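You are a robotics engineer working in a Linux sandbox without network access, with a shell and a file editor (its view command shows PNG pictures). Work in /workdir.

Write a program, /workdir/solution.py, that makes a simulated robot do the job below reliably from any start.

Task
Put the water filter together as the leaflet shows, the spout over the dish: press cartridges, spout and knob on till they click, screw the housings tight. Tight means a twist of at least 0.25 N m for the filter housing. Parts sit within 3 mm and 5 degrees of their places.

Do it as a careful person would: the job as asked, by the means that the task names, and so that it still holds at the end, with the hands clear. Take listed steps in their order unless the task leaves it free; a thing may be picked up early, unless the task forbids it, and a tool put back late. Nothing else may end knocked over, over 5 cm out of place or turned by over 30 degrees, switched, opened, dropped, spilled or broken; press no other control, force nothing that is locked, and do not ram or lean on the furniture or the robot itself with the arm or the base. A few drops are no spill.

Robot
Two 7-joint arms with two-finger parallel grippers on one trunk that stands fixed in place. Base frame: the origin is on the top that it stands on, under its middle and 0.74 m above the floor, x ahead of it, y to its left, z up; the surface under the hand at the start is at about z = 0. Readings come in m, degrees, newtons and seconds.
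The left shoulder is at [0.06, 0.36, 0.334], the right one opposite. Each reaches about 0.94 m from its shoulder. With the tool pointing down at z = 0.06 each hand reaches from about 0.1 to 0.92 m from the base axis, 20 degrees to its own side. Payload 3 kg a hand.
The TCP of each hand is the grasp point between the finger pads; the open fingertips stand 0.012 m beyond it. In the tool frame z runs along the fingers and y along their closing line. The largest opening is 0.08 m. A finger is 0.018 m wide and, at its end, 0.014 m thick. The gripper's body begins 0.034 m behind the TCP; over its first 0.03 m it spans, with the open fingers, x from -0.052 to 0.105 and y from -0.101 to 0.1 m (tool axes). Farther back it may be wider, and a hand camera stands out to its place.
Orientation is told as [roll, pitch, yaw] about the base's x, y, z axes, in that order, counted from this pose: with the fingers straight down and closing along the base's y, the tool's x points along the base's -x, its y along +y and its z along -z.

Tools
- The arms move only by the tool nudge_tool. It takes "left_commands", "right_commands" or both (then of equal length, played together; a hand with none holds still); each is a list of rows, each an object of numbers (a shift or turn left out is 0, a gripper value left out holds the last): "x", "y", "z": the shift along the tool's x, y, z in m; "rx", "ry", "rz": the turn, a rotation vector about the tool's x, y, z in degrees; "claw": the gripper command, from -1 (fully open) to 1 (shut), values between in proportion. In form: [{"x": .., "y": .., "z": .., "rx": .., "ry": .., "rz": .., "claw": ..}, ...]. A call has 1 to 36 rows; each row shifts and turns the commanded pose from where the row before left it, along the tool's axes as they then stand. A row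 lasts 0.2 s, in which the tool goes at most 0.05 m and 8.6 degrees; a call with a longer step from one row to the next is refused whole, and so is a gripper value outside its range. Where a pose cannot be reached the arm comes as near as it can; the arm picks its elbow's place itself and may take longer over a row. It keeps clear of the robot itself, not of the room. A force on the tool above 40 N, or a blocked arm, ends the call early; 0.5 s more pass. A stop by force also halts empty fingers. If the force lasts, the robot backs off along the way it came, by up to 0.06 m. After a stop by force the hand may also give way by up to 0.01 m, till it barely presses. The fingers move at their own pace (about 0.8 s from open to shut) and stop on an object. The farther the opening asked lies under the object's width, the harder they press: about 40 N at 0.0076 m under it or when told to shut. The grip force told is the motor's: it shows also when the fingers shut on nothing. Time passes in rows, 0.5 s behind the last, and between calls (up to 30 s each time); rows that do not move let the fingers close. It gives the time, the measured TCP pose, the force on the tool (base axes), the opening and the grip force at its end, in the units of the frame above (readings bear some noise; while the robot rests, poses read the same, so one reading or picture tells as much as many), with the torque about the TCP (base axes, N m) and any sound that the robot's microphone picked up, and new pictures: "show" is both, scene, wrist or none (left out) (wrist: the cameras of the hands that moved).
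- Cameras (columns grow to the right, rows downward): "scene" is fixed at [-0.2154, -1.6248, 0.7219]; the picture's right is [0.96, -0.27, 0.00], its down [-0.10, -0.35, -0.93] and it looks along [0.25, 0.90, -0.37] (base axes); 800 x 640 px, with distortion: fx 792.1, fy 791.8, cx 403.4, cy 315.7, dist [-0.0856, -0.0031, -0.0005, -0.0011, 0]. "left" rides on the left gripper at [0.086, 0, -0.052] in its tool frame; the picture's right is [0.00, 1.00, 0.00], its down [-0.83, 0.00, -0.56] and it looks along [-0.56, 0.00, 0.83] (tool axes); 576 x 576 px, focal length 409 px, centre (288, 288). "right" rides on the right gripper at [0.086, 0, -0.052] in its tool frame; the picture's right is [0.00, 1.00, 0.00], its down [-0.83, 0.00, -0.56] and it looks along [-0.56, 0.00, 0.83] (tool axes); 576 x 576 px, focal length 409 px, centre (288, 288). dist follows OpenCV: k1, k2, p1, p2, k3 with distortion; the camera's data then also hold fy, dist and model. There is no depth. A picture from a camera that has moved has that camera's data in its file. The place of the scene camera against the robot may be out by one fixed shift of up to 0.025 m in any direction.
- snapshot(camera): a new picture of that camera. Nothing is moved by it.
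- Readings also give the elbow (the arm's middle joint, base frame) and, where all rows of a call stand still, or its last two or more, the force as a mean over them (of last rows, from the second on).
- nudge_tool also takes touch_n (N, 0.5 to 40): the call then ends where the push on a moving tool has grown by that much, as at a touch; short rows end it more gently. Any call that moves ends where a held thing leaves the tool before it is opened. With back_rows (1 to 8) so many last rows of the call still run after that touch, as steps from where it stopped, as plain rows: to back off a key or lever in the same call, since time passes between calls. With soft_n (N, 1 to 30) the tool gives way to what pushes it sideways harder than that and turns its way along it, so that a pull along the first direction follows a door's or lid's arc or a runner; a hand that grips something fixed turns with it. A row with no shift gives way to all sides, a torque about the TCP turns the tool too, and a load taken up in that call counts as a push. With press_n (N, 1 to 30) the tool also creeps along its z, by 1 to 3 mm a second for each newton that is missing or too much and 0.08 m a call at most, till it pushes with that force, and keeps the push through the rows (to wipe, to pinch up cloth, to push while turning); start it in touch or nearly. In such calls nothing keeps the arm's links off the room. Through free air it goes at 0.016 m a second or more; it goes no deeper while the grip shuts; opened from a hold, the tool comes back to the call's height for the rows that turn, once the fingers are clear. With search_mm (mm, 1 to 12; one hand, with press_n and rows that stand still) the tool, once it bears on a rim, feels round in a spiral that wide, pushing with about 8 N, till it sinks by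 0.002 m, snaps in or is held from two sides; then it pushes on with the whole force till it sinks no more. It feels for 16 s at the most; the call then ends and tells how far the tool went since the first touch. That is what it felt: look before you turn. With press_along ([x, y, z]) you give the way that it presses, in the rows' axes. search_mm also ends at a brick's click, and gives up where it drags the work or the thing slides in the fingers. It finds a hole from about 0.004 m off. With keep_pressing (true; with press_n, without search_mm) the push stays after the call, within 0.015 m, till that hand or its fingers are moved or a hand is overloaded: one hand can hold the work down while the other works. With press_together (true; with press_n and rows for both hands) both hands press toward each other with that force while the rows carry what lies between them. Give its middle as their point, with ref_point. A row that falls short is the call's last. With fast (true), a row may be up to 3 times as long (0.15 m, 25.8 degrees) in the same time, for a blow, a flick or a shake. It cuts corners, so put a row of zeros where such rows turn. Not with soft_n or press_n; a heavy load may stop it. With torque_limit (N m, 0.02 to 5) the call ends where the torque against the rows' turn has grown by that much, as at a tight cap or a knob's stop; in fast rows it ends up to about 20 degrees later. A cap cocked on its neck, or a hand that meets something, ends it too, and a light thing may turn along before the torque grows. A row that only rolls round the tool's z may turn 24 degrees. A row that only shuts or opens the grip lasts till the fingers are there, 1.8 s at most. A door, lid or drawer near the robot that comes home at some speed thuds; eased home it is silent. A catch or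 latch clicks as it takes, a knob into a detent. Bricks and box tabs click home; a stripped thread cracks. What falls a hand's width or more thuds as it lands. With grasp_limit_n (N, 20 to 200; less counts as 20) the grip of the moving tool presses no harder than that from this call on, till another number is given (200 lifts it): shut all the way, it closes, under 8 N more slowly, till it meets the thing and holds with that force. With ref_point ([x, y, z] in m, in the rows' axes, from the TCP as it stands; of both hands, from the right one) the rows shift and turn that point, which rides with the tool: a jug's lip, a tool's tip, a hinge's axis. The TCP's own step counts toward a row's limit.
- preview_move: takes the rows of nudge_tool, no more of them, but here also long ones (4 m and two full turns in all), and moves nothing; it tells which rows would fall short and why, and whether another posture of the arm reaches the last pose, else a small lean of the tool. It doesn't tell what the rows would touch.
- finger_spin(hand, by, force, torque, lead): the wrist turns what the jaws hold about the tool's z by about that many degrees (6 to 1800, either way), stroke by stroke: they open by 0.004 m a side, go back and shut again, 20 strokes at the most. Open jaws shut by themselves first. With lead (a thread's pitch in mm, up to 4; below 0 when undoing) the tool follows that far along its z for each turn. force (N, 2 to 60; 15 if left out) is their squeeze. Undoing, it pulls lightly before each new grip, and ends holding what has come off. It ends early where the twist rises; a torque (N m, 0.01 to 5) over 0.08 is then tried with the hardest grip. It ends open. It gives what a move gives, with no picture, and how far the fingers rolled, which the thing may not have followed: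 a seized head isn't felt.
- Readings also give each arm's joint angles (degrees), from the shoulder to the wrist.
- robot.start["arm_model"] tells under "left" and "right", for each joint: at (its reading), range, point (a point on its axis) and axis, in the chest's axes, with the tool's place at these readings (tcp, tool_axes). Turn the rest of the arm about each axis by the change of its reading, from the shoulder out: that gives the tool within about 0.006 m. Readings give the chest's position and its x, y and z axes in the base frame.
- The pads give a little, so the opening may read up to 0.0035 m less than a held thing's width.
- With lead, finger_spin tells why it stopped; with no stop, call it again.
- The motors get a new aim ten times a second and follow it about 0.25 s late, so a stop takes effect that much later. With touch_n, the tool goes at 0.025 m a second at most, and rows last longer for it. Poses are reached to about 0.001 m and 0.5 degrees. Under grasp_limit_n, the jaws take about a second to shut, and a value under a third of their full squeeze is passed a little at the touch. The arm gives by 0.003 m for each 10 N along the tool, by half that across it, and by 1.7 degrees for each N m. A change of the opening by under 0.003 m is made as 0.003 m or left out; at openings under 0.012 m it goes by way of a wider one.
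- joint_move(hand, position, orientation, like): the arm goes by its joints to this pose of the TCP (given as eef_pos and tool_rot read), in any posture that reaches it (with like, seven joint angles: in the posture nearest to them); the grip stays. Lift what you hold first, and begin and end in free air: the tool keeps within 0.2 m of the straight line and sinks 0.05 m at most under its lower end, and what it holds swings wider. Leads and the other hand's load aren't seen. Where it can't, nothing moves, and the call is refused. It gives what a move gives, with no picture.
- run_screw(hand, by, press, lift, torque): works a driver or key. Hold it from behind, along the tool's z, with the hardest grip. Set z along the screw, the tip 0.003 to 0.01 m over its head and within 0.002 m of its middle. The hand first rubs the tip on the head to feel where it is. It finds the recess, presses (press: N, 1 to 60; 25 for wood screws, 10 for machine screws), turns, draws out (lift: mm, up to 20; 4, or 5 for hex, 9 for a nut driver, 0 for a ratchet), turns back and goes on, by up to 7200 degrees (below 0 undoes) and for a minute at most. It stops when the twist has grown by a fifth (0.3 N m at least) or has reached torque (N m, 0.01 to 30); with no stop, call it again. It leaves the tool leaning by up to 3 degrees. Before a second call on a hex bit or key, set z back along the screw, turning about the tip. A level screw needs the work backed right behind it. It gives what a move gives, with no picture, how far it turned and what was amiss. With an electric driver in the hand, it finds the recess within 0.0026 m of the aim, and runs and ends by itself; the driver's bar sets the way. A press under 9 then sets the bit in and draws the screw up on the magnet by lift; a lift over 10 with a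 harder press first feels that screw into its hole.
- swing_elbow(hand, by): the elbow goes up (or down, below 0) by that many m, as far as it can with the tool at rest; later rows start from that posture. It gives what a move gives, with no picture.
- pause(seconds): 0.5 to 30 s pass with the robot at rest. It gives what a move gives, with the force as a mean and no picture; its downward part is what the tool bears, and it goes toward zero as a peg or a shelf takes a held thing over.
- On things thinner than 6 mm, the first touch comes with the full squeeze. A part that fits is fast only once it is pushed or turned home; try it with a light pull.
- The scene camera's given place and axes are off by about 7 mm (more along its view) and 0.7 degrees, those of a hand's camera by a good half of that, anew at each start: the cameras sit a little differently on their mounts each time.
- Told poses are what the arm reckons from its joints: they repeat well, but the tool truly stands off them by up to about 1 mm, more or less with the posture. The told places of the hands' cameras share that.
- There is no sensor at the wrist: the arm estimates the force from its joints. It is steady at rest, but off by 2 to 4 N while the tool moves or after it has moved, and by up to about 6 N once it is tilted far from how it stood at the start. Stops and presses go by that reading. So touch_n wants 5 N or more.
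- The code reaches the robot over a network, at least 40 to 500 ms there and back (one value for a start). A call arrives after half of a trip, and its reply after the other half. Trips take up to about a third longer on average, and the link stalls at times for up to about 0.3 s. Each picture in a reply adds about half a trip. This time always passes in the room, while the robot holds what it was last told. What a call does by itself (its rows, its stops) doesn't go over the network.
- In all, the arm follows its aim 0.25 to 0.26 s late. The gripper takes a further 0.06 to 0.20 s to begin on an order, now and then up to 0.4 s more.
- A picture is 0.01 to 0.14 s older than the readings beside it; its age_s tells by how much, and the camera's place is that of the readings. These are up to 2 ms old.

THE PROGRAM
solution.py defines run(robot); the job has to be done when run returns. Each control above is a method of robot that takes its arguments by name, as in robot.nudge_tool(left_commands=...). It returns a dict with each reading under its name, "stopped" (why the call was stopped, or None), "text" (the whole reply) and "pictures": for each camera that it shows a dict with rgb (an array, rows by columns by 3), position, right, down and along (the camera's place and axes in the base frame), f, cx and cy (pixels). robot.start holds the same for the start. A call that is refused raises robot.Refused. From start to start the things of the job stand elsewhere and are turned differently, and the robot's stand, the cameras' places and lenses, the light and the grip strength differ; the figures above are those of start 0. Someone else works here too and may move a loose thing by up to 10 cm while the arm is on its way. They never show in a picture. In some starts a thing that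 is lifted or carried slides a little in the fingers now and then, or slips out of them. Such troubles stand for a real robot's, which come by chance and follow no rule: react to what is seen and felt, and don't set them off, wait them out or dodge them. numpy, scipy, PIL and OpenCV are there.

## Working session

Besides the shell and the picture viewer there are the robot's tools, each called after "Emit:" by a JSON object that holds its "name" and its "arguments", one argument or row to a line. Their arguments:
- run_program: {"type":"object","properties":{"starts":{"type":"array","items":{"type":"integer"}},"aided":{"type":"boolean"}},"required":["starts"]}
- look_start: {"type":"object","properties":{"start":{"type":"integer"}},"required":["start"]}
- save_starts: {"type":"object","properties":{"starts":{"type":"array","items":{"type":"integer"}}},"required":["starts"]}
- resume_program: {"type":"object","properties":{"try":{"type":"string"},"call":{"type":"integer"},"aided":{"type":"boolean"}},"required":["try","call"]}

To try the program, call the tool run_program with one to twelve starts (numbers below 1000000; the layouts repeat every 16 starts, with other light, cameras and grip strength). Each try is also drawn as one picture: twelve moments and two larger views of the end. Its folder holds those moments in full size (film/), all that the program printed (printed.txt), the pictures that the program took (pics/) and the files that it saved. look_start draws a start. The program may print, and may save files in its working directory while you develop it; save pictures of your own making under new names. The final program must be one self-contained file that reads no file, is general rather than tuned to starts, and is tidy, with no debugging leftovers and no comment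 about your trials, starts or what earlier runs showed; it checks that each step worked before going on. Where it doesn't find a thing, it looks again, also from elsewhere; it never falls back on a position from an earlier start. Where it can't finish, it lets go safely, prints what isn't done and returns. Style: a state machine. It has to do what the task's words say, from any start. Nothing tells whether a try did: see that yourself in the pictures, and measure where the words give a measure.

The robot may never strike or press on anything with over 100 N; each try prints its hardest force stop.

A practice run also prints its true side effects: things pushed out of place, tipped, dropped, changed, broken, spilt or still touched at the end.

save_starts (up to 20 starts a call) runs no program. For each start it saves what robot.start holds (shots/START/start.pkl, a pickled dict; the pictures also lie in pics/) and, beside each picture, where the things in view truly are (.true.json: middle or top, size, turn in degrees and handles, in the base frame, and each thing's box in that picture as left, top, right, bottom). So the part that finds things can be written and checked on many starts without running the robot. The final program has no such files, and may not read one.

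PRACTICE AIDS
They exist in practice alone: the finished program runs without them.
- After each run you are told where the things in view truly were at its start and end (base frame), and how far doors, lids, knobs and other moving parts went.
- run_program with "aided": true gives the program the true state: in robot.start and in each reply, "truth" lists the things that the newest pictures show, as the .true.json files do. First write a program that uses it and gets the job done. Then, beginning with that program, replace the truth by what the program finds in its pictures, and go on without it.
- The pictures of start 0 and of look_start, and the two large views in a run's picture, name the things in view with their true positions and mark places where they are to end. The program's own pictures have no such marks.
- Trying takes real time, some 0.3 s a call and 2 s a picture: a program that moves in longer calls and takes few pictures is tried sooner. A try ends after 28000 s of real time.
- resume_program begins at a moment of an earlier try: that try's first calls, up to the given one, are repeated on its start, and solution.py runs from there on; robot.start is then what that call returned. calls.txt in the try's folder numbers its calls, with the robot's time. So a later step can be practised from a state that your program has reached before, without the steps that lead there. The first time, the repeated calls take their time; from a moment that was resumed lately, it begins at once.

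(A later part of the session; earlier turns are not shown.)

```bash
cd /workdir; ls; wc -l src/*.py; cat src/64_grips.py
```

```text
__pycache__
dev
log.txt
pics
runs
shots
solution.py
src
start0
v
    12 src/00_head.py
    96 src/10_geometry.py
    89 src/20_kinematics.py
    96 src/30_solids.py
   208 src/40_vision.py
   211 src/45_shapes.py
   123 src/50_finding.py
   322 src/55_world.py
   151 src/60_arm.py
   148 src/62_routes.py
    87 src/64_grips.py
   463 src/66_planning.py
   409 src/70_job.py
  2415 total
# ---------------------------------------------------------------------------
# The ways to hold each part.
# ---------------------------------------------------------------------------
@dataclass(eq=False)
class Grip:
    """The tool's pose in the part's frame, the width it holds, and whether the part can be fitted or stood up so."""
    tool: np.ndarray
    width: float
    cost: float
    fits: bool = False
    stands: bool = True

    @property
    def openings(self):
        return min(self.width + 0.022, 0.08), self.width + 0.009


def both_ways(place, tilt, width, cost, fits=False, azimuth=0):
    """Two grips at a place, the hand leaning by the tilt toward -x, with the camera toward the foot or away from it."""
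    tool = turn(2, azimuth) @ shift(*place) @ turn(1, -tilt) @ TOOL_DOWN
    return [Grip(tool, width, cost, fits), Grip(tool @ turn(2, 180), width, cost + 0.3 * (tilt > 40), fits)]


def side_grips(shape, heights, tilts, width, lift=0.002, cost=0.0, azimuth=0):
    """Grips across a lying part that leave the palm clear of it; the first height and tilt are the best."""
    grips = [grip for i, z in enumerate(heights) for tilt in tilts for grip in both_ways(
        (-lift, 0, z), tilt, width, cost + 0.15 * i + abs(tilt - tilts[0]) / 120, azimuth=azimuth)]
    return [grip for grip in grips if clearance(shape.solids, carry_balls(grip.tool, PALM)).min() > -0.002]


RING_WALL = (0.0265, 0.004)


def ring_grips():
    """Across the ring's wall, the fingertips just clear of the table."""
    return [grip for tilt, z in ((0, 0.016), (12, 0.0175), (25, 0.0165), (40, 0.0168))
            for side in ((1, -1) if tilt else (1,))
            for grip in both_ways((0, RING_WALL[0], z), side * tilt, 0.005, tilt / 10, tilt < 20)]


def spout_grips():
    """From the top when it stands; across the collar, tube or hook, as deep as the table allows, when it lies."""
    grips = both_ways((-0.002, 0, 0.125), 0, 0.008, 0, True)
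    grips[0].cost += 3  # The hook would hide the collar from the camera.
    grips += side_grips(SPOUT, (0.122, 0.1), (-20, 20, -40, -60), 0.008, 0, 2.0)
    for azimuth, (lie, _) in zip((-90, 90), SPOUT.lies):
        across = (side_grips(SPOUT, [0.02], (90, 100, 80, 110, 70, 122, 135), 0.026, 0.003, 1.0, azimuth)
                  + side_grips(SPOUT, (0.09, 0.105, 0.072, 0.054), (80, 70, 90), 0.008, 0.002, 0, azimuth))
        for roll in (-10, 10):
            across += side_grips(SPOUT, [0.02], (90, 105, 120), 0.026, 0.003, 2.0, azimuth + roll)
        for bend in (30, 60, 75, 90, 105, 120, 150):
            spot = lie @ SPOUT.loop @ turn(1, -bend) @ shift(0.028)
            plumb = moved(spin(2, math.atan2(spot[1, 2], spot[0, 2])), origin(spot) + 0.002 * UP) @ TOOL_DOWN
            for half, tilt in itertools.product((0, 180), (0, 14, -14)):
                tool = invert(lie) @ plumb @ turn(2, half) @ turn(1, tilt)
                across.append(Grip(tool, 0.008, 2 + bend / 100 + abs(tilt) / 30, stands=False))
        for grip in across:
            lift = 0.0012 - tips_height(lie @ grip.tool, 0.03)
            grips.append(grip)
            if lift > 0:
                shallow = invert(lie) @ shift(z=lift) @ lie @ grip.tool
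                grips.append(replace(grip, tool=shallow, cost=grip.cost + 60 * lift))
    return grips


def cylinder_grips(shape):
    width, top = 2 * shape.radius, shape.height
    if shape in (DISH, KNOB):
        low = 0.0215 if shape is DISH else 0.017
        grips = [grip for tilt in (0, 10, 20, 32, 45, 58) for grip in both_ways(
            (0, 0, max(low, tilt / 2300) + (tilt > 0) * 0.002), tilt, width, tilt / 30, tilt < 40)]
        return grips + side_grips(shape, [top / 2], (90, 70, 110, 45, 135), width, 0.003, 1.0) + [
            Grip(shape.flipped @ grip.tool, width, grip.cost + 1) for grip in grips]
    if shape is HOUSING:
        grips = both_ways((0, 0, top - 0.006), 0, width - 0.001, 0, True)[:1]
    else:
        grips = (both_ways((0, 0, top - 0.0335), 0, width, 0, True)[:1]
                 + both_ways((0, 0, top - 0.018), 0, width, 1.5, True)[:1]
                 + both_ways((0, 0, top - 0.018), 20, width, 2, True))
    heights = (top - 0.016, top - 0.03, top / 2, 0.03, 0.016)
    by_the_ends = [grip for z, tilts in ((top - 0.008, (40, 30)), (0.008, (140, 150)))
                   for grip in side_grips(shape, [z], tilts, width, 0.004, 2.0)]
    return grips + side_grips(shape, heights, (48, 60, 75, 90, 105, 120, 132), width) + by_the_ends


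GRIPS = {RING: ring_grips(), SPOUT: spout_grips(),
         **{shape: cylinder_grips(shape) for shape in [HOUSING, DISH, KNOB] + CARTRIDGES}}
```

```bash
cd /workdir; cat src/66_planning.py
```

```text
# ---------------------------------------------------------------------------
# Planning what to move next, with which hand and where to.
# ---------------------------------------------------------------------------
AWKWARD = 6.5
STRADDLE = 0.05
HEADINGS = turn(2, np.arange(0, 360, 15))


@dataclass
class Target:
    """The poses at which a part may be let go, their costs, and from how far above it is lowered."""
    places: np.ndarray
    costs: np.ndarray
    hover: float
    seat: Seat = None


@dataclass
class Transfer:
    arm: Arm
    part: Thing
    tool: np.ndarray
    grip: Grip
    opening: float
    target: Target
    route: Route
    onward: Route


@dataclass
class Push:
    arm: Arm
    part: Thing
    tool: np.ndarray
    offset: np.ndarray
    route: Route
    opening: float = 0.0


@dataclass
class Tamp:
    arm: Arm
    part: Thing
    tool: np.ndarray
    seat: Seat
    route: Route
    opening: float = STRADDLE


def grip_frames(part):
    """The poses of the part that its grips refer to. A leaning ring is taken at its high side and levelled so."""
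    if part.shape is SPOUT:
        return part.pose[None]
    frames = respun(part.pose) @ HEADINGS
    if part.shape is not RING or not 0.5 < part.pose[2, 2] < 0.985:
        return frames
    walls = frames @ shift(0, *RING_WALL)
    walls = walls[np.argsort(-walls[:, 2, 3])[:3]]
    level = spin(2, np.arctan2(-walls[:, 0, 1], walls[:, 1, 1]))
    return moved(level, origin(walls) - 0.001 * UP) @ invert(shift(0, *RING_WALL))


def slid(part, offset):
    """Where a push leaves the part. The spout swings round to trail behind its hook."""
    if part.shape is not SPOUT:
        return moved(part.pose, offset)
    loop, angle = origin(part.pose @ SPOUT.loop), np.angle(complex(*part.pose[:2, 2]) / complex(*offset[:2]))
    swing = 2 * math.atan(math.tan(angle / 2) * math.exp(-length(offset) / 0.11)) - angle
    return moved(spin(2, swing) @ moved(part.pose, -loop), loop + offset)


def in_the_hook(part, tools):
    """The tools with their shut fingertips in the spout's hook, just above the table, and a cost for each."""
    tools = moved(tools, origin(part.pose @ SPOUT.loop) * [1, 1, 0] - origin(backed(tools, -0.008)))
    return moved(tools, (0.0015 - tips_height(tools, 0))[:, None] * UP), 0


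def behind(part, way, tools):
    """The tools with their shut fingertips near the middle of a cylinder's rear end, and a cost for each."""
    tools = moved(tools, part.middle - origin(backed(tools, -0.008)))
    balls = carry_balls(tools, hand_balls(0))
    axis = part.pose[:3, 2] * np.sign(part.pose[:3, 2] @ way)
    ahead = (balls[..., :3] - part.middle) @ axis
    off_axis = balls[..., :3] - part.middle - ahead[..., None] * axis
    hollow = part.shape is HOUSING and part.pose[:3, 2] @ way > 0
    middle, half_width = (part.shape.radius, 0.003) if hollow else (0, part.shape.radius)
    meets = np.abs(length(off_axis) - middle) < balls[..., 3] / 2 + half_width
    ahead = np.where(meets, ahead + balls[..., 3], -1)
    first = ahead > ahead.max(1, keepdims=True) - 0.001
    off_centre = length((off_axis * first[..., None]).sum(1) / first.sum(1)[:, None] * [1, 1, 0.3])
    back = part.shape.height / 2 + 0.006 + np.maximum(ahead.max(1), 0)
    return moved(tools, -back[:, None] * axis), 150 * off_centre


def release_width(grip):
    return min(grip.width + (0.01 if grip.fits else 0.024), 0.08)


def tightness(balls, tools, solids, offsets):
    """A cost for how closely the hand passes the solids at these poses, and shifted from them; infinite on contact."""
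    costs = np.zeros(len(tools))
    for offset in offsets:
        live = np.flatnonzero(np.isfinite(costs))
        gaps = clearance(solids, carry_balls(offset(tools[live]), balls), 0.015)
        costs[live] += np.where(gaps.min(-1, initial=1) > 0.0003, 0.04 * ((1 - gaps / 0.015) ** 2).sum(-1), np.inf)
    return costs


def from_above(top):
    return [lambda tools, rise=rise: moved(tools, rise * UP) for rise in (0, 0.012, top / 2, top)]


def backing_off():
    return [lambda tools, distance=distance: backed(tools, distance) for distance in (0, 0.02, RETREAT)]


def arm_costs(arm, tools, costs, solids, most=100):
    """Adds the strain of the best clear posture to the lowest costs; the others become infinite."""
    reach = length(origin(backed(tools, 0.207)) - arm.chain.shoulder)
    costs = np.where((reach > 0.18) & (reach < 0.8) & ~near_body(tools), costs, np.inf)
    best = np.argsort(costs + 4 * np.maximum(np.abs(reach - 0.52) - 0.15, 0))[:min(most, np.isfinite(costs).sum())]
    total = np.full(len(tools), np.inf)
    if len(best):
        postures = arm.chain.solve(tools[best], 30)
        strains = arm.chain.strain(postures)
        usable = np.isfinite(strains) & (strains <= np.sort(strains, 1)[:, 15:16])
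        usable[usable] = clearance(solids, arm.link_balls(postures[usable])).min(-1) > 0
        strains = np.where(usable, strains, np.inf)
        easiest = np.argsort(strains, 1)[:, :3]
        postures = np.nan_to_num(np.take_along_axis(postures, easiest[..., None], 1))
        entries = moved(tools[best], APPROACH * UP)
        way_out = np.stack([tools[best], entries, in_the_open(entries, 0)], 1)[:, None]
        on_the_way = arm.chain.strain(arm.chain.follow(postures, way_out)).max(-1)
        total[best] = costs[best] + np.maximum(np.take_along_axis(strains, easiest, 1), on_the_way).min(1)
    return total


def cheapest(costs, count):
    return np.argsort(costs)[:min(count, np.isfinite(costs).sum())]


class Planner:
    def __init__(self, world, arms):
        self.world, self.arms = world, arms
        self.failures, self.dice = [], np.random.default_rng(0)

    def solids(self, *without):
        return self.world.solids(*without) + self.world.bounds()

    def note_failure(self, arm, tool):
        self.failures.append((arm, tool))

    def bad_luck(self, arm, tools):
        """A cost for poses like those that have gone wrong."""
        costs = np.zeros(len(tools))
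        for failed_arm, failed in self.failures:
            if failed_arm is arm:
                near = length(origin(tools) - origin(failed)) < 0.02
                costs += 2 * (near & (length(turn_between(failed, tools)) < 0.4))
        return np.where(costs > 5, np.inf, costs)

    def effort(self, arm, tools):
        return self.bad_luck(arm, tools) + 0.4 * arm.parked + 0.1 * length(turn_between(arm.pose, tools))

    def route(self, arm, entry, end, balls, solids, start=None, posture=None, loaded=False):
        start, posture = (arm.pose, arm.posture) if start is None else (start, posture)
        best = find_route(arm, start, posture, entry, end, balls, solids)
        if best is None or not loaded and best.cost > 3:
            hop = find_hop(arm, start, posture, entry, end, balls, solids)
            if hop is not None and (best is None or hop.cost < best.cost):
                hop.cost += 3 * loaded
                return hop
        return best

    def way_home(self, arm):
        """The route to where the arm waits; from a tight spot, by way of a pose nearby that has one. Or None."""
        balls, solids = hand_balls(arm.width), self.solids()
        route = None if arm.stuck else self.route(arm, arm.park, arm.park, balls, solids)
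        if route:
            return route
        steps = self.dice.uniform(-1, 1, (150, 6)) * [0.12, 0.12, 0.05, 0.5, 0.5, 0.5] + [0, 0, 0.05, 0, 0, 0]
        paths = np.array([[moved(arm.pose @ small_motion(share * step * [0, 0, 0, 1, 1, 1]), share * step[:3])
                           for share in np.arange(1, 9) / 8] for step in steps])
        margin = min(clearance(solids, carry_balls(arm.pose, balls)).min(), 0) - 0.002
        postures, costs = follow_clear(arm, arm.posture, paths, balls, solids, margin)
        for i in np.flatnonzero(costs == 0)[:25]:
            route = self.route(arm, arm.park, arm.park, balls, solids, paths[i, -1], postures[i, -1])
            if route:
                return replace(route, legs=[paths[i]] + route.legs)
        return None

    def ways_to(self, arms, tools, costs, rise, width, solids):
        """Yields an arm, a pose and the route to so far above it, the best first."""
        options = [(cost, arm, tool) for arm in arms for cost, tool in zip(arm_costs(
            arm, tools, costs + self.effort(arm, tools), solids), tools) if np.isfinite(cost)]
        for _, arm, tool in sorted(options, key=lambda option: option[0])[:14]:
            route = self.route(arm, moved(tool, rise * UP), tool, hand_balls(width), solids)
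            if route:
                yield arm, tool, route

    def viewpoint(self, arms, point, distance, leans, taken=()):
        """An arm, its pose and its route for a clear view of the point, unlike the views already taken; or None."""
        solids = self.solids()
        heading, lean, back = grid(np.arange(0, 360, 30), (0, 17, 34, 51, 68), (1, 1.35))
        rotations = turn(2, heading) @ turn(1, lean) @ TOOL_DOWN
        cameras = rotations @ Camera.MOUNT
        eyes = point - (back * distance)[:, None] * cameras[:, :3, 2]
        tools = moved(rotations, eyes - origin(cameras))
        hidden = [any(solid.hides(eye, point[None], 0.06)[0] for solid in solids) for eye in eyes]
        costs = 8.0 * np.array(hidden) + 4 * ~np.isin(lean, leans) + 4 * (back > 1)
        costs += 5 * tightness(hand_balls(0.08) + [0, 0, 0, 0.015], tools, solids, backing_off())
        for view in taken:
            costs += 4 * np.exp(-(length(turn_between(view.tool, tools)) / 1.0) ** 2)
        return next(self.ways_to(arms, tools, costs, 0, 0.08, solids), None)

    # Where a part may go.

    def spots(self, part, room, solids):
        """Free places on the table, spread out, the handiest first."""
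        middle = origin(self.world.base.pose)
        points = np.stack(grid(np.arange(0.19, 0.62, 0.02), middle[1] + np.arange(-0.42, 0.53, 0.02), [0.015]), -1)
        solids = [solid for solid in solids if solid is not TABLE] + self.world.ghosts(None)
        gaps = clearance(solids, np.insert(points, 3, 0, 1), 0.16)
        reach = length(from_column(points))
        costs = 2 * length(points - part.middle) + length(points - middle) + 25 * np.maximum(room + 0.04 - gaps, 0)
        costs = np.where((gaps > room) & (reach > 0.32) & (reach < 0.62), costs, np.inf)
        chosen = []
        while len(chosen) < 8 and np.isfinite(costs).any():
            i = costs.argmin()
            chosen.append((points[i] * [1, 1, 0], costs[i]))
            costs[length(points - points[i]) < 0.1] = np.inf
        return chosen

    def on_table(self, part, lies, room, solids):
        """The target of setting the part down in the open in one of these ways (pose, cost), best its head near."""
        spots = self.spots(part, room, solids)
        places = np.reshape([moved(HEADINGS @ lie, spot) for spot, _ in spots for lie, _ in lies], (-1, 4, 4))
        costs = np.repeat([cost + extra for _, cost in spots for _, extra in lies], len(HEADINGS))
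        if part.shape is not SPOUT:
            head_away = (places[:, :3, 2] * unit(from_column(origin(places)))).sum(1)
            costs = costs + 2 * np.maximum(head_away + 0.3, 0)
        return Target(places, costs, 0.035)

    def fallbacks(self, part, solids):
        """For a part that can't be brought to its target: the open table, then the place that it came from."""
        yield self.on_table(part, [(UPRIGHT, 0)] + [(lie, 1) for lie, _ in part.shape.lies], 0.07, solids)
        yield Target(part.pose[None], np.zeros(1), 0.035)

    def at_seat(self, seat):
        pose = moved(self.world.seat_pose(seat), seat.let_go * UP)
        places = pose[None] if seat.shape is SPOUT else pose @ HEADINGS
        return Target(places, np.zeros(len(places)), seat.hover, seat)

    def taken(self, part, target, without):
        """Whether another loose part lies in the way down to the seat."""
        solids = [solid for other in self.world.loose() if other not in (part, *without) for solid in other.solids]
        poses = moved(target.places[0], np.linspace(-target.seat.let_go, target.hover, 8)[:, None] * UP)
        return clearance(solids, carry_balls(poses, part.shape.balls)).min() < 0

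    # How to hold it at both ends.

    def picks(self, part, grips, solids):
        """The grips that the hand has room for, as arrays: grip's index, tool's pose, opening, cost."""
        poses = grip_frames(part)
        lifted = carry_balls(moved(part.pose, np.arange(0.006, 0.06, 0.006)[:, None] * UP), part.shape.balls)
        free = clearance(solids, lifted).min() > -0.005 or self.world.stuck_on(part) is not None
        solids, rows = solids + part.solids * (part.shape is SPOUT), []
        for i, grip in enumerate(grips):
            tools = poses @ grip.tool
            usable = (tools[:, 2, 2] < 0.05) & free
            for extra, opening in zip((0, 0.6), grip.openings):
                live = np.flatnonzero(usable)
                costs = tightness(hand_balls(opening), tools[live], solids, from_above(APPROACH)) if len(live) else []
                rows += [(i, tools[k], opening, grip.cost + extra + cost + 3 * abs(tools[k, 2, 1]))
                         for k, cost in zip(live, costs) if np.isfinite(cost)]
                usable[live[np.isfinite(costs)]] = False
        return [np.array(column) for column in zip(*rows)]

    def placings(self, arm, part, hold, grip, target, solids):
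        """The cost of each of the target's places for a part that is held so (the tool's pose in its frame)."""
        tools = target.places @ hold
        costs = target.costs + self.bad_luck(arm, tools) + np.where(tools[:, 2, 2] < 0.1, 0, np.inf)
        costs += np.where(grip.stands | (target.places[:, 2, 2] < 0.8), 0, np.inf)
        costs += 8 * np.maximum(tools[:, 2, 2] + 0.5, 0) * (part.shape is not SPOUT)
        for width, offsets in ((grip.width, from_above(target.hover)), (release_width(grip), backing_off())):
            live = np.isfinite(costs)
            costs[live] += tightness(hand_balls(width), tools[live], solids, offsets)
        if target.seat and part.shape is HOUSING:
            costs += tightness(hand_balls(grip.width + 0.008), tools, solids, from_above(0.02)).max()
        return arm_costs(arm, tools, costs, solids)

    def carry_route(self, arm, part, hold, grip, target, costs, solids, start=None, posture=None):
        """The best place for the held part and the route there, or None."""
        tools = target.places @ hold
        balls = np.vstack([hand_balls(grip.width), carry_balls(invert(hold), part.shape.balls)])
        now = arm.pose if start is None else start
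        costs = costs + 0.3 * length(turn_between(now, tools))
        found = []
        for i in cheapest(costs, 10):
            route = self.route(arm, moved(tools[i], target.hover * UP), tools[i], balls, solids, start, posture, True)
            if route is not None:
                found.append((costs[i] + route.cost, target.places[i], route))
                if len(found) > 2 or found[-1][0] < 2 * costs[i] + 1:
                    break
        return min(found, key=lambda entry: entry[0])[1:] if found else None

    def transfer(self, part, target, without, routed=True, limit=np.inf):
        """The best way to bring the part to the target, or None. Unless routed, tells only whether there is room."""
        solids = self.solids(part, *without)
        grips = [grip for grip in GRIPS[part.shape] if grip.fits or not target.seat]
        picks = self.picks(part, grips, solids)
        if not picks or not len(target.places) or target.seat and self.taken(part, target, without):
            return None
        indices, tools, openings, costs = picks
        placing, options = {}, []
        for arm in self.arms:
            fetching = arm_costs(arm, tools, costs + self.effort(arm, tools), solids, 250)
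            usable = 0
            for i in dict.fromkeys(indices[cheapest(fetching, len(fetching))]):
                placing[arm, i] = self.placings(arm, part, grips[i].tool, grips[i], target, solids)
                if np.isfinite(placing[arm, i]).any():
                    if not routed:
                        return True
                    options += [(fetching[k] + placing[arm, i].min() + 0.3 * rank, arm, k)
                                for rank, k in enumerate(cheapest(np.where(indices == i, fetching, np.inf), 5))]
                    usable += 1
                    if usable > 6:
                        break
        options = sorted((option for option in options if option[0] < limit), key=lambda option: option[0])
        for _, arm, k in options[:20]:
            grip, lifted = grips[indices[k]], moved(tools[k], APPROACH * UP)
            route = self.route(arm, lifted, tools[k], hand_balls(openings[k]), solids + part.solids)
            if route is None:
                continue
            posture = arm.chain.follow(route.posture, straight(tools[k], lifted, 3))[-1]
            costs = placing[arm, indices[k]]
            found = self.carry_route(arm, part, grip.tool, grip, target, costs, solids, lifted, posture)
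            if found:
                return Transfer(arm, part, tools[k], grip, openings[k], target, route, found[1])
        return None

    # What can be done with a part.

    def tamp(self, ring, seat, without):
        """Presses down a ring that sticks round its neck, with one finger on its high side."""
        solids = self.solids(ring, *without)
        tools = self.world.seat_pose(seat) @ HEADINGS @ shift(z=RING.height + 0.012) @ TOOL_DOWN
        costs = 4 * np.abs(tools[:, :2, 0] @ unit(ring.pose[:2, 2]))
        costs += tightness(hand_balls(STRADDLE + 0.002), tools, solids, from_above(APPROACH))
        for arm, tool, route in self.ways_to(self.arms, moved(tools, 0.028 * UP), costs, APPROACH, STRADDLE, solids):
            return Tamp(arm, ring, tool, seat, route)
        return None

    def advance(self, part, without=(), routed=True):
        """Fits an upright part; stands a lying one up; lays one down that stands on its head."""
        if part.shape is RING and self.world.stuck_on(part):
            return self.tamp(part, self.world.stuck_on(part), without)
        if upright(part.pose):
            plans = (self.transfer(part, self.at_seat(seat), without, routed) for seat in self.world.seats_for(part))
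            return next((plan for plan in plans if plan), None)
        if part.pose[2, 2] < -0.8:
            lies = [(part.shape.lying, 0)] + [(part.shape.leaning(90 + lean), 2) for lean in (25, -25)]
        else:
            lies = [(UPRIGHT, 0)] + [(part.shape.leaning(lean), 2) for lean in (25, -25) if part.shape in (KNOB, DISH)]
        target = self.on_table(part, lies, 0.065, self.solids(part, *without))
        limit = np.inf if part.set_aside or part.shape is SPOUT else AWKWARD
        return self.transfer(part, target, without, routed, limit)

    def set_aside(self, part, without=(), routed=True):
        """Moves a part into the open, lying as it does."""
        if part.set_aside > 3:
            return None
        pose = part.pose if part.shape is SPOUT else respun(part.pose)
        lie = max((lie for lie, _ in part.shape.lies), key=lambda lie: lie[2, :3] @ pose[2, :3])
        stands = upright(part.pose) and part.shape is not SPOUT
        room = 0.045 + (part.shape.radius if stands else part.shape.height / 2)
        return self.transfer(part, self.on_table(part, [(lie, 0)], room, self.solids(*without)), without, routed)

    def push(self, part, without=(), routed=True):
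        """Slides a lying part till there is room to take it: a cylinder along its axis, the spout by its hook."""
        if part.shape.height < 0.05 or abs(part.pose[2, 2]) > 0.3 or part.set_aside > 6:
            return None
        solids, probe = self.solids(part, *without), Thing(part.shape)
        axis = unit(part.pose[:3, 2] * [1, 1, 0])
        if part.shape is SPOUT:
            ways = [way for way in HEADINGS[::2, :3, 0] if way @ axis > -0.1]
        else:
            lines = [way for way in (axis, *self.world.base.pose[:3, :2].T) if abs(way @ axis) > 0.8]
            ways = [side * way for way in lines for side in (1, -1)]
        for distance in np.arange(0.03, 0.3, 0.02):
            for way in list(ways):
                probe.put(slid(part, distance * way))
                ends = moved(np.stack([probe.pose, slid(part, (distance + 0.015) * way)]), 0.004 * UP)
                blocked = clearance(solids, carry_balls(ends, part.shape.balls)).min() < -0.004
                if blocked or probe.middle[0] < 0.08 or abs(probe.middle[1] - self.world.base.middle[1]) > 0.52:
                    ways = [other for other in ways if other is not way]
                elif self.can_take(probe, solids):
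                    plan = self.pushing(part, way, distance + (0.025 if part.shape is SPOUT else 0.015), solids)
                    if plan:
                        return plan
                    ways = [other for other in ways if other is not way]
        return None

    def pushing(self, part, way, distance, solids):
        """The best way to slide the part so far."""
        lean, azimuth, roll = grid((0, 15, 30, 42, 52, 60), np.arange(0, 360, 22.5), np.arange(0, 360, 22.5))
        tools = turn(2, np.degrees(math.atan2(way[1], way[0])) + azimuth) @ turn(1, lean) @ turn(2, roll) @ TOOL_DOWN
        tools = tools[(lean > 0) | (azimuth == 0)]
        tools, costs = in_the_hook(part, tools) if part.shape is SPOUT else behind(part, way, tools)
        along = [lambda tools, share=share: moved(tools, share * distance * way) for share in np.linspace(0.1, 1, 10)]
        costs += (tightness(hand_balls(0), tools, solids + part.solids, from_above(APPROACH))
                  + tightness(hand_balls(0), tools, solids, along) / 3 + 3 * (1 + tools[:, 2, 2]))
        for arm, tool, route in self.ways_to(self.arms, tools, costs, APPROACH, 0, solids + part.solids):
            stroke = line(tool, moved(tool, distance * way))
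            _, blocked = follow_clear(arm, route.posture, stroke[None], PALM, solids, 0)
            if not blocked[0]:
                return Push(arm, part, tool, (distance + 0.006) * way, route)
        return None

    # Which of them comes next.

    def can_take(self, part, solids):
        picks = self.picks(part, GRIPS[part.shape], solids)
        return bool(picks) and any(np.isfinite(arm_costs(arm, picks[1], picks[3], solids)).any() for arm in self.arms)

    def shut_in(self, part):
        """Whether the parts that are fitted before it would leave the hands no room to take it."""
        return not self.can_take(part, self.solids(*self.world.loose()) + self.world.ghosts(part))

    def in_the_way(self, part, action):
        """The fewest loose parts that must go before the action can be done; None if that wouldn't help."""
        others = sorted((other for other in self.world.loose() if other is not part),
                        key=lambda other: -length(other.middle - part.middle))
        if not action(part, others, False):
            return None
        for other in list(others):
            rest = [kept for kept in others if kept is not other]
            others = rest if action(part, rest, False) else others
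        return others[::-1]

    def free_up(self, part, actions, depth=2):
        """The first of the actions that can be done, or else the first step toward making room for one."""
        for action in actions:
            plan = action(part)
            if not plan and depth:
                plans = (self.free_up(other, (self.set_aside, self.push), depth - 1)
                         for other in self.in_the_way(part, action) or [])
                plan = next((plan for plan in plans if plan), None)
            if plan:
                return plan
        return None

    def next_plan(self):
        due = self.world.due()
        if due[0].shape is not RING:
            for part in self.world.loose():
                plan = self.shut_in(part) and self.free_up(part, (self.set_aside, self.push))
                if plan:
                    return plan
        due.sort(key=lambda part: (not upright(part.pose), length(part.middle - self.world.base.middle)))
        plans = itertools.chain((self.advance(part) for part in due),
                                (self.free_up(part, (self.advance, self.set_aside, self.push)) for part in due))
        return next((plan for plan in plans if plan), None)
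```

```bash
cd /workdir; cat src/70_job.py
```

```text
# ---------------------------------------------------------------------------
# The job, as a state machine. Each state is a method that returns the next state.
# ---------------------------------------------------------------------------
class State(Enum):
    SURVEY = auto()
    CHOOSE = auto()
    APPROACH = auto()
    GRASP = auto()
    PUSH = auto()
    TAMP = auto()
    CARRY = auto()
    ALIGN = auto()
    SET_DOWN = auto()
    FIT = auto()
    PRESS = auto()
    SCREW = auto()
    RELEASE = auto()
    CHECK = auto()
    REVIEW = auto()
    LOOK_AGAIN = auto()
    RECOVER = auto()
    LEAVE = auto()
    END = auto()


MOST_SETBACKS, MOST_PLANS = 40, 120
TIGHT = 0.5
# Where the left camera stops to see the whole table (x, y, z, heading, lean); the right one mirrors it.
SURVEY_STOPS = ((0.30, 0.62, 0.50, 40, 42), (0.45, 0.36, 0.52, 0, 34), (0.38, 0.22, 0.50, -10, 52),
                (0.27, 0.08, 0.48, -60, 34), (0.42, 0.06, 0.52, -90, 34), (0.38, -0.10, 0.50, -20, 34),
                (0.40, 0.0, 0.50, 40, 34))


def survey_pose(side, x, y, z, heading, lean):
    rotation = turn(2, side * heading) @ turn(1, lean) @ TOOL_DOWN
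    return moved(rotation, [x, side * y, z] - origin(rotation @ Camera.MOUNT))


class Job:
    def __init__(self, robot):
        self.robot, self.world = robot, World()
        self.arms = [Arm(robot, hand) for hand in ("left", "right")]
        self.planner = Planner(self.world, self.arms)
        self.arm = self.plan = self.hold = self.place = self.goal = self.missing = self.last_seen = None
        self.setbacks = self.plans = self.dead_ends = 0
        self.replans = self.failed_tries = 0

    def run(self):
        state = State.SURVEY
        while state is not State.END:
            try:
                state = getattr(self, state.name.lower())()
            except Exception as trouble:
                state = self.setback(trouble, State.END if state is State.LEAVE else State.RECOVER)
            if self.setbacks > MOST_SETBACKS and state is not State.END:
                state = State.LEAVE
        for seat in self.world.open_seats():
            print(f"Not done: a {seat.shape.name} isn't fitted.")

    def setback(self, trouble, state):
        self.setbacks += 1
        print(f"Setback: {trouble}")
        return state

    # Moving and looking.

    def send_home(self, arm):
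        if arm.parked:
            return
        self.arm = arm
        route = self.planner.way_home(arm)
        arm.stuck = True
        if route:
            arm.follow(route)
        else:
            arm.go(in_the_open(arm.pose, LEVELS[-2]))
            arm.hop(arm.easiest(arm.park))
        arm.stuck = False

    def call_on(self, arm):
        """Gives the table to this arm."""
        for other in self.arms:
            if other is not arm:
                self.send_home(other)
        self.arm = arm

    def start_out(self, arm, goal, route, width=None):
        self.call_on(arm)
        self.goal = goal
        if width is not None:
            arm.grip(width)
        arm.follow(route, goal)

    def look_at(self, point, distance, count, leans=(0, 17, 34), arms=None):
        """Pictures of a point from several sides."""
        views = []
        for _ in range(count):
            found = self.planner.viewpoint(arms or self.arms, point, distance, leans, views)
            if found:
                self.start_out(*found)
                views.append(self.arm.look())
        return views

    def sweep(self, offset):
        """Pictures of the whole table from high above it."""
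        views = []
        for arm in self.arms:
            self.call_on(arm)
            self.send_home(arm)
            arm.grip(0.08)
            relief = find_hop(arm, arm.pose, arm.posture, arm.park, arm.park, hand_balls(0.08), self.planner.solids())
            if relief and arm.chain.strain(arm.posture) > 1.0:
                arm.follow(relief)
            for stop in SURVEY_STOPS:
                arm.travel(line(arm.pose, moved(survey_pose(arm.side, *stop), offset), 0.045), exactly=False)
                views.append(arm.look())
        return views

    def miss(self, part, place):
        """Gives up the part's known pose, to look for it round the place."""
        self.missing, self.last_seen, part.seat = part, place, None
        part.put(None)
        return State.LOOK_AGAIN

    def lose(self, part, trouble):
        return self.setback(f"the {part.shape.name} {trouble}", self.miss(part, part.middle))

    # The states.

    def survey(self):
        """Finds the base, the cameras' errors and all that is loose."""
        world, first = self.world, self.world.base.pose is None
        if first:
            for arm in self.arms:
                arm.go(raised(arm.pose, arm.park[2, 3]), 0.045)
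        views = self.sweep(0.03 * np.array([0, (self.dead_ends + 1) % 3 - 1, 0]))
        if first:
            world.find_base(views)
            if world.base.pose is None:
                return self.dead_end("the base isn't found")
        for thing in world.things[1:]:
            if thing.seat is None:
                thing.put(None)
        world.search(views)
        if first:
            world.read_labels(views)
            for arm in self.arms[::-1]:
                views += self.look_at(carry(world.base.pose, np.array([[0, 0.03, DECK]]))[0], 0.22, 3, (0,), [arm])
            world.base.put(calibrate(views, world.base.pose, world.solids(world.base))[0])
            for thing in world.things[1:]:
                if thing.pose is not None:
                    thing.put(world.settle(thing, thing.pose, views)[0])
        return State.CHOOSE

    def dead_end(self, trouble):
        self.dead_ends += 1
        self.planner.failures.clear()
        return self.setback(trouble, State.SURVEY if self.dead_ends < 4 else State.LEAVE)

    def choose(self):
        world = self.world
        self.plans += 1
        if self.plans > MOST_PLANS:
            return State.LEAVE
        if not world.open_seats():
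            return State.REVIEW
        if not world.due():
            return self.dead_end(f"no {world.open_seats()[0].shape.name} is found")
        self.plan = self.planner.next_plan()
        if self.plan is None:
            return self.dead_end(f"there is no way to the {world.due()[0].shape.name}")
        return State.TAMP if isinstance(self.plan, Tamp) else State.APPROACH

    def approach(self):
        """Brings the hand over the part and makes sure that it still lies as planned."""
        plan, world = self.plan, self.world
        arm, part = plan.arm, plan.part
        self.start_out(arm, plan.tool, plan.route, plan.opening)
        if isinstance(plan, Transfer) and not arm.in_reach(plan.onward.legs[0]):
            raise Halt("the way on is out of reach")
        view, planned = arm.look(), part.pose
        pose, support = world.refit(part, planned, [view])
        if support < 0.3 or self.replans > 3:
            self.replans = 0
            return self.lose(part, "isn't where it was")
        part.put(pose)
        world.orient(part, [view])
        self.goal = part.pose @ invert(planned) @ plan.tool
        self.replans += 1
        if differ(self.goal, plan.tool, 0.006 * self.replans, 6 * self.replans):
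            return State.CHOOSE
        self.replans = 0
        arm.go(moved(self.goal, APPROACH * UP))
        if arm.feel(self.goal) > 0.003:
            raise Halt("the fingers met something")
        return State.PUSH if isinstance(plan, Push) else State.GRASP

    def grasp(self):
        arm, plan = self.arm, self.plan
        arm.grip(0)
        if not arm.holds(plan.grip.width):
            raise Halt(f"the {plan.part.shape.name} isn't in the fingers")
        self.hold, self.place, self.failed_tries, arm.clicked = plan.grip.tool, plan.part.pose, 0, False
        if plan.part.shape is HOUSING and plan.target.seat and plan.target.seat is self.world.stuck_on(plan.part):
            self.place = self.world.seat_pose(plan.target.seat)
            return State.SCREW
        arm.go(moved(self.goal, APPROACH * UP), 0.015)
        return State.CARRY

    def push(self):
        arm, plan = self.arm, self.plan
        start, way = origin(arm.pose), unit(plan.offset)
        plan.part.set_aside += 1
        arm.feel(moved(self.goal, plan.offset), force=15)
        place = plan.part.middle + origin(arm.pose) - start
        arm.go(moved(arm.pose, -0.008 * way))
        arm.rise(APPROACH)
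        return self.miss(plan.part, place)

    def tamp(self):
        arm, plan = self.plan.arm, self.plan
        self.start_out(arm, plan.tool, plan.route, plan.opening)
        arm.go(plan.tool)
        arm.feel(moved(plan.tool, -0.028 * UP), 0.003, 12)
        arm.go(moved(plan.tool, 0.03 * UP))
        plan.part.seat = plan.seat
        plan.part.put(self.world.seat_pose(plan.seat))
        return State.CHECK

    def carry(self):
        """Brings the part over its target; where that keeps going wrong, over the table, to be taken anew."""
        arm, plan, planner = self.arm, self.plan, self.planner
        solids = planner.solids(plan.part)
        wanted = [] if self.failed_tries > (2 if plan.target.seat else 5) else [plan.target]
        fallbacks = [] if self.failed_tries > 5 else planner.fallbacks(plan.part, solids)
        for target in itertools.chain(wanted, fallbacks):
            costs = planner.placings(arm, plan.part, self.hold, plan.grip, target, solids)
            found = planner.carry_route(arm, plan.part, self.hold, plan.grip, target, costs, solids)
            if found:
                plan.target, (self.place, route) = target, found
                self.goal = self.place @ self.hold
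                arm.follow(route, self.goal)
                return State.ALIGN
        planner.note_failure(arm, plan.tool)
        self.put_down_here()
        return self.lose(plan.part, "can't be carried on")

    def align(self):
        """Sees how the part sits in the fingers, and where its seat is in the same picture."""
        arm, part, seat, world = self.arm, self.plan.part, self.plan.target.seat, self.world
        if not arm.holds(self.plan.grip.width):
            raise Halt(f"the {part.shape.name} has left the fingers")
        view, planned = arm.look(), self.goal
        pose, support = locate(part.shape, arm.pose @ invert(self.hold), [view], [], IN_HAND, arm.pose)
        if support > 0.3:
            self.hold = invert(pose) @ arm.pose
        self.goal = self.place @ self.hold
        if differ(self.goal, planned, 0.012, 8):
            return self.setback(f"the {part.shape.name} has slid in the fingers", State.CARRY)
        if seat is None:
            return State.SET_DOWN
        blockers = world.solids(part) + [solid.placed(pose) for solid in part.shape.solids]
        base, support = fit(BASE, world.base.pose, [view], blockers, NEARLY_FIXED, search=0.003)
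        if support > 0.4:
            self.goal = moved(self.goal, origin(base @ shift(*seat.place)) - origin(world.seat_pose(seat)))
        return State.FIT

    def set_down(self):
        """An early touch is tried again elsewhere; if it comes there too, the part hangs lower than it seems."""
        arm, part = self.arm, self.plan.part
        arm.go(moved(self.goal, self.plan.target.hover * UP))
        if self.lower(0.02, -0.006) > 0.008 and not self.failed_tries:
            raise Halt("the place isn't free")
        part.set_aside += upright(part.pose) == upright(self.place)
        part.put(self.place)
        arm.grip(max(self.plan.grip.width + 0.004, 0.012), 1.6)  # The part stops rocking between the fingers.
        self.let_go()
        return State.CHECK

    def lower(self, near, last):
        """Lowers the held part till it touches or is so far above its goal, slowly once near. Returns its height."""
        if self.arm.feel(moved(self.goal, near * UP), 0.004, 6) < 0.002:
            self.arm.feel(moved(self.goal, last * UP), 0.0015, 6)
        return self.height()

    def height(self):
        """How far the held part still is above its goal."""
        return self.arm.pose[2, 3] - self.goal[2, 3]

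    def put_down_here(self):
        self.arm.feel(moved(self.arm.pose, -self.arm.pose[2, 3] * UP))
        self.plan.part.put(self.arm.pose @ invert(self.hold))
        self.let_go()

    def let_go(self):
        self.hold = None
        self.arm.grip(release_width(self.plan.grip))
        self.arm.go(backed(self.arm.pose, RETREAT), 0.015)

    def fit(self):
        """Lowers the part onto its seat, feeling for the way in where it stays on a rim."""
        arm, shape, seat = self.arm, self.plan.part.shape, self.plan.target.seat
        arm.go(moved(self.goal, seat.hover * UP))
        if self.lower(0.025, 0 if shape is RING else -0.002) > seat.entered and shape is not RING:
            arm.press(10, search_mm=4)
        if shape not in (RING, HOUSING, DISH):
            return State.PRESS
        if self.height() > seat.entered:
            raise Halt(f"the {shape.name} doesn't go onto its seat")
        return State.SCREW if shape is HOUSING else State.RELEASE

    def press(self):
        """Presses harder and harder till the part clicks; with more than a steady push only past the rims."""
        arm = self.arm
        for force in (15, 22, 30, 30):
            if not arm.clicked:
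                arm.press(force)
        for step in (0.0008, 0.0016, 0.003):
            if not arm.clicked and self.height() < self.plan.target.seat.entered:
                arm.feel(moved(arm.pose, -0.024 * UP), step, 40)
        if not arm.clicked:
            raise Halt(f"the {self.plan.part.shape.name} doesn't click")
        return State.RELEASE

    def screw(self):
        """Screws the housing down tight. One that gets tight too soon, or not at all, is taken off again."""
        arm, start = self.arm, self.height()
        tight = any(arm.twist(1100, TIGHT) for _ in range(3))
        if tight and start - self.height() > 0.005:
            return State.RELEASE
        arm.twist(-1400, 2 * TIGHT)
        raise Halt("the housing doesn't screw down")

    def release(self):
        part, seat = self.plan.part, self.plan.target.seat
        part.seat = seat
        part.put(moved(self.place, -seat.let_go * UP))
        self.let_go()
        return State.CHECK

    def check(self):
        """Looks whether the part stays where it was let go."""
        part, world = self.plan.part, self.world
        if part.seat and part.shape not in (RING, DISH):
            if world.sits(part, [self.arm.look()]) or world.sits(part, self.look_at(part.middle, 0.25, 2)):
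                return State.CHOOSE
            return self.lose(part, "doesn't stay on its seat")
        pose, support = world.settle(part, part.pose, [self.arm.look()])
        if support < 0.3:
            return self.lose(part, "isn't where it was put")
        if part.seat and length(origin(pose) - origin(part.pose)) < 0.003 and pose[2, 2] > 0.996:
            return State.CHOOSE
        part.put(pose)
        if part.seat:
            part.seat = None
            return self.setback(f"the {part.shape.name} isn't on its seat", State.CHOOSE)
        return State.CHOOSE

    def review(self):
        """Looks whether the parts that a hand could have knocked off are still in their places."""
        world = self.world
        views = self.look_at(carry(world.base.pose, np.array([[*RECESS, 0.06]]))[0], 0.3, 3, (0, 17))
        for part in world.parts:
            if views and part.shape in (DISH, SPOUT, KNOB) and not world.sits(part, views):
                return self.lose(part, "has left its seat")
        return State.LEAVE

    def look_again(self):
        """Looks for what is missing, first where it was last seen."""
        views = self.look_at(self.last_seen, 0.36, 3, (17, 34))
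        if views:
            self.world.search(views)
        return State.SURVEY if self.missing.pose is None else State.CHOOSE

    def recover(self):
        """Draws the hand back after a move that went wrong."""
        arm = self.arm
        if self.goal is not None:
            self.planner.note_failure(arm, self.goal)
        self.goal = None
        if self.hold is not None and arm.holds(self.plan.grip.width):
            if arm.clicked and self.plan.target.seat:
                return State.RELEASE
            self.failed_tries += 1
            arm.feel(raised(arm.pose, (self.place @ self.hold)[2, 3] + self.plan.target.hover), force=30)
            return State.CARRY
        dropped, self.hold = self.hold, None
        if self.plan and arm is self.plan.arm:
            arm.grip(self.plan.opening)
        arm.feel(raised(arm.pose, min(arm.pose[2, 3] + APPROACH, 0.25)), force=30)
        if self.plan is None or self.plan.part.pose is None:
            return State.SURVEY
        if dropped is not None:
            self.plan.part.put(arm.pose @ invert(dropped))
        if self.plan.part.seat or length(origin(arm.pose) - self.plan.part.middle) > 0.15:
            return State.CHOOSE
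        return self.miss(self.plan.part, self.plan.part.middle * [1, 1, 0])

    def leave(self):
        """Puts down what is still held and takes both hands away."""
        if self.hold is not None:
            self.put_down_here()
        for arm in self.arms:
            self.send_home(arm)
        return State.END


def run(robot):
    Job(robot).run()
```

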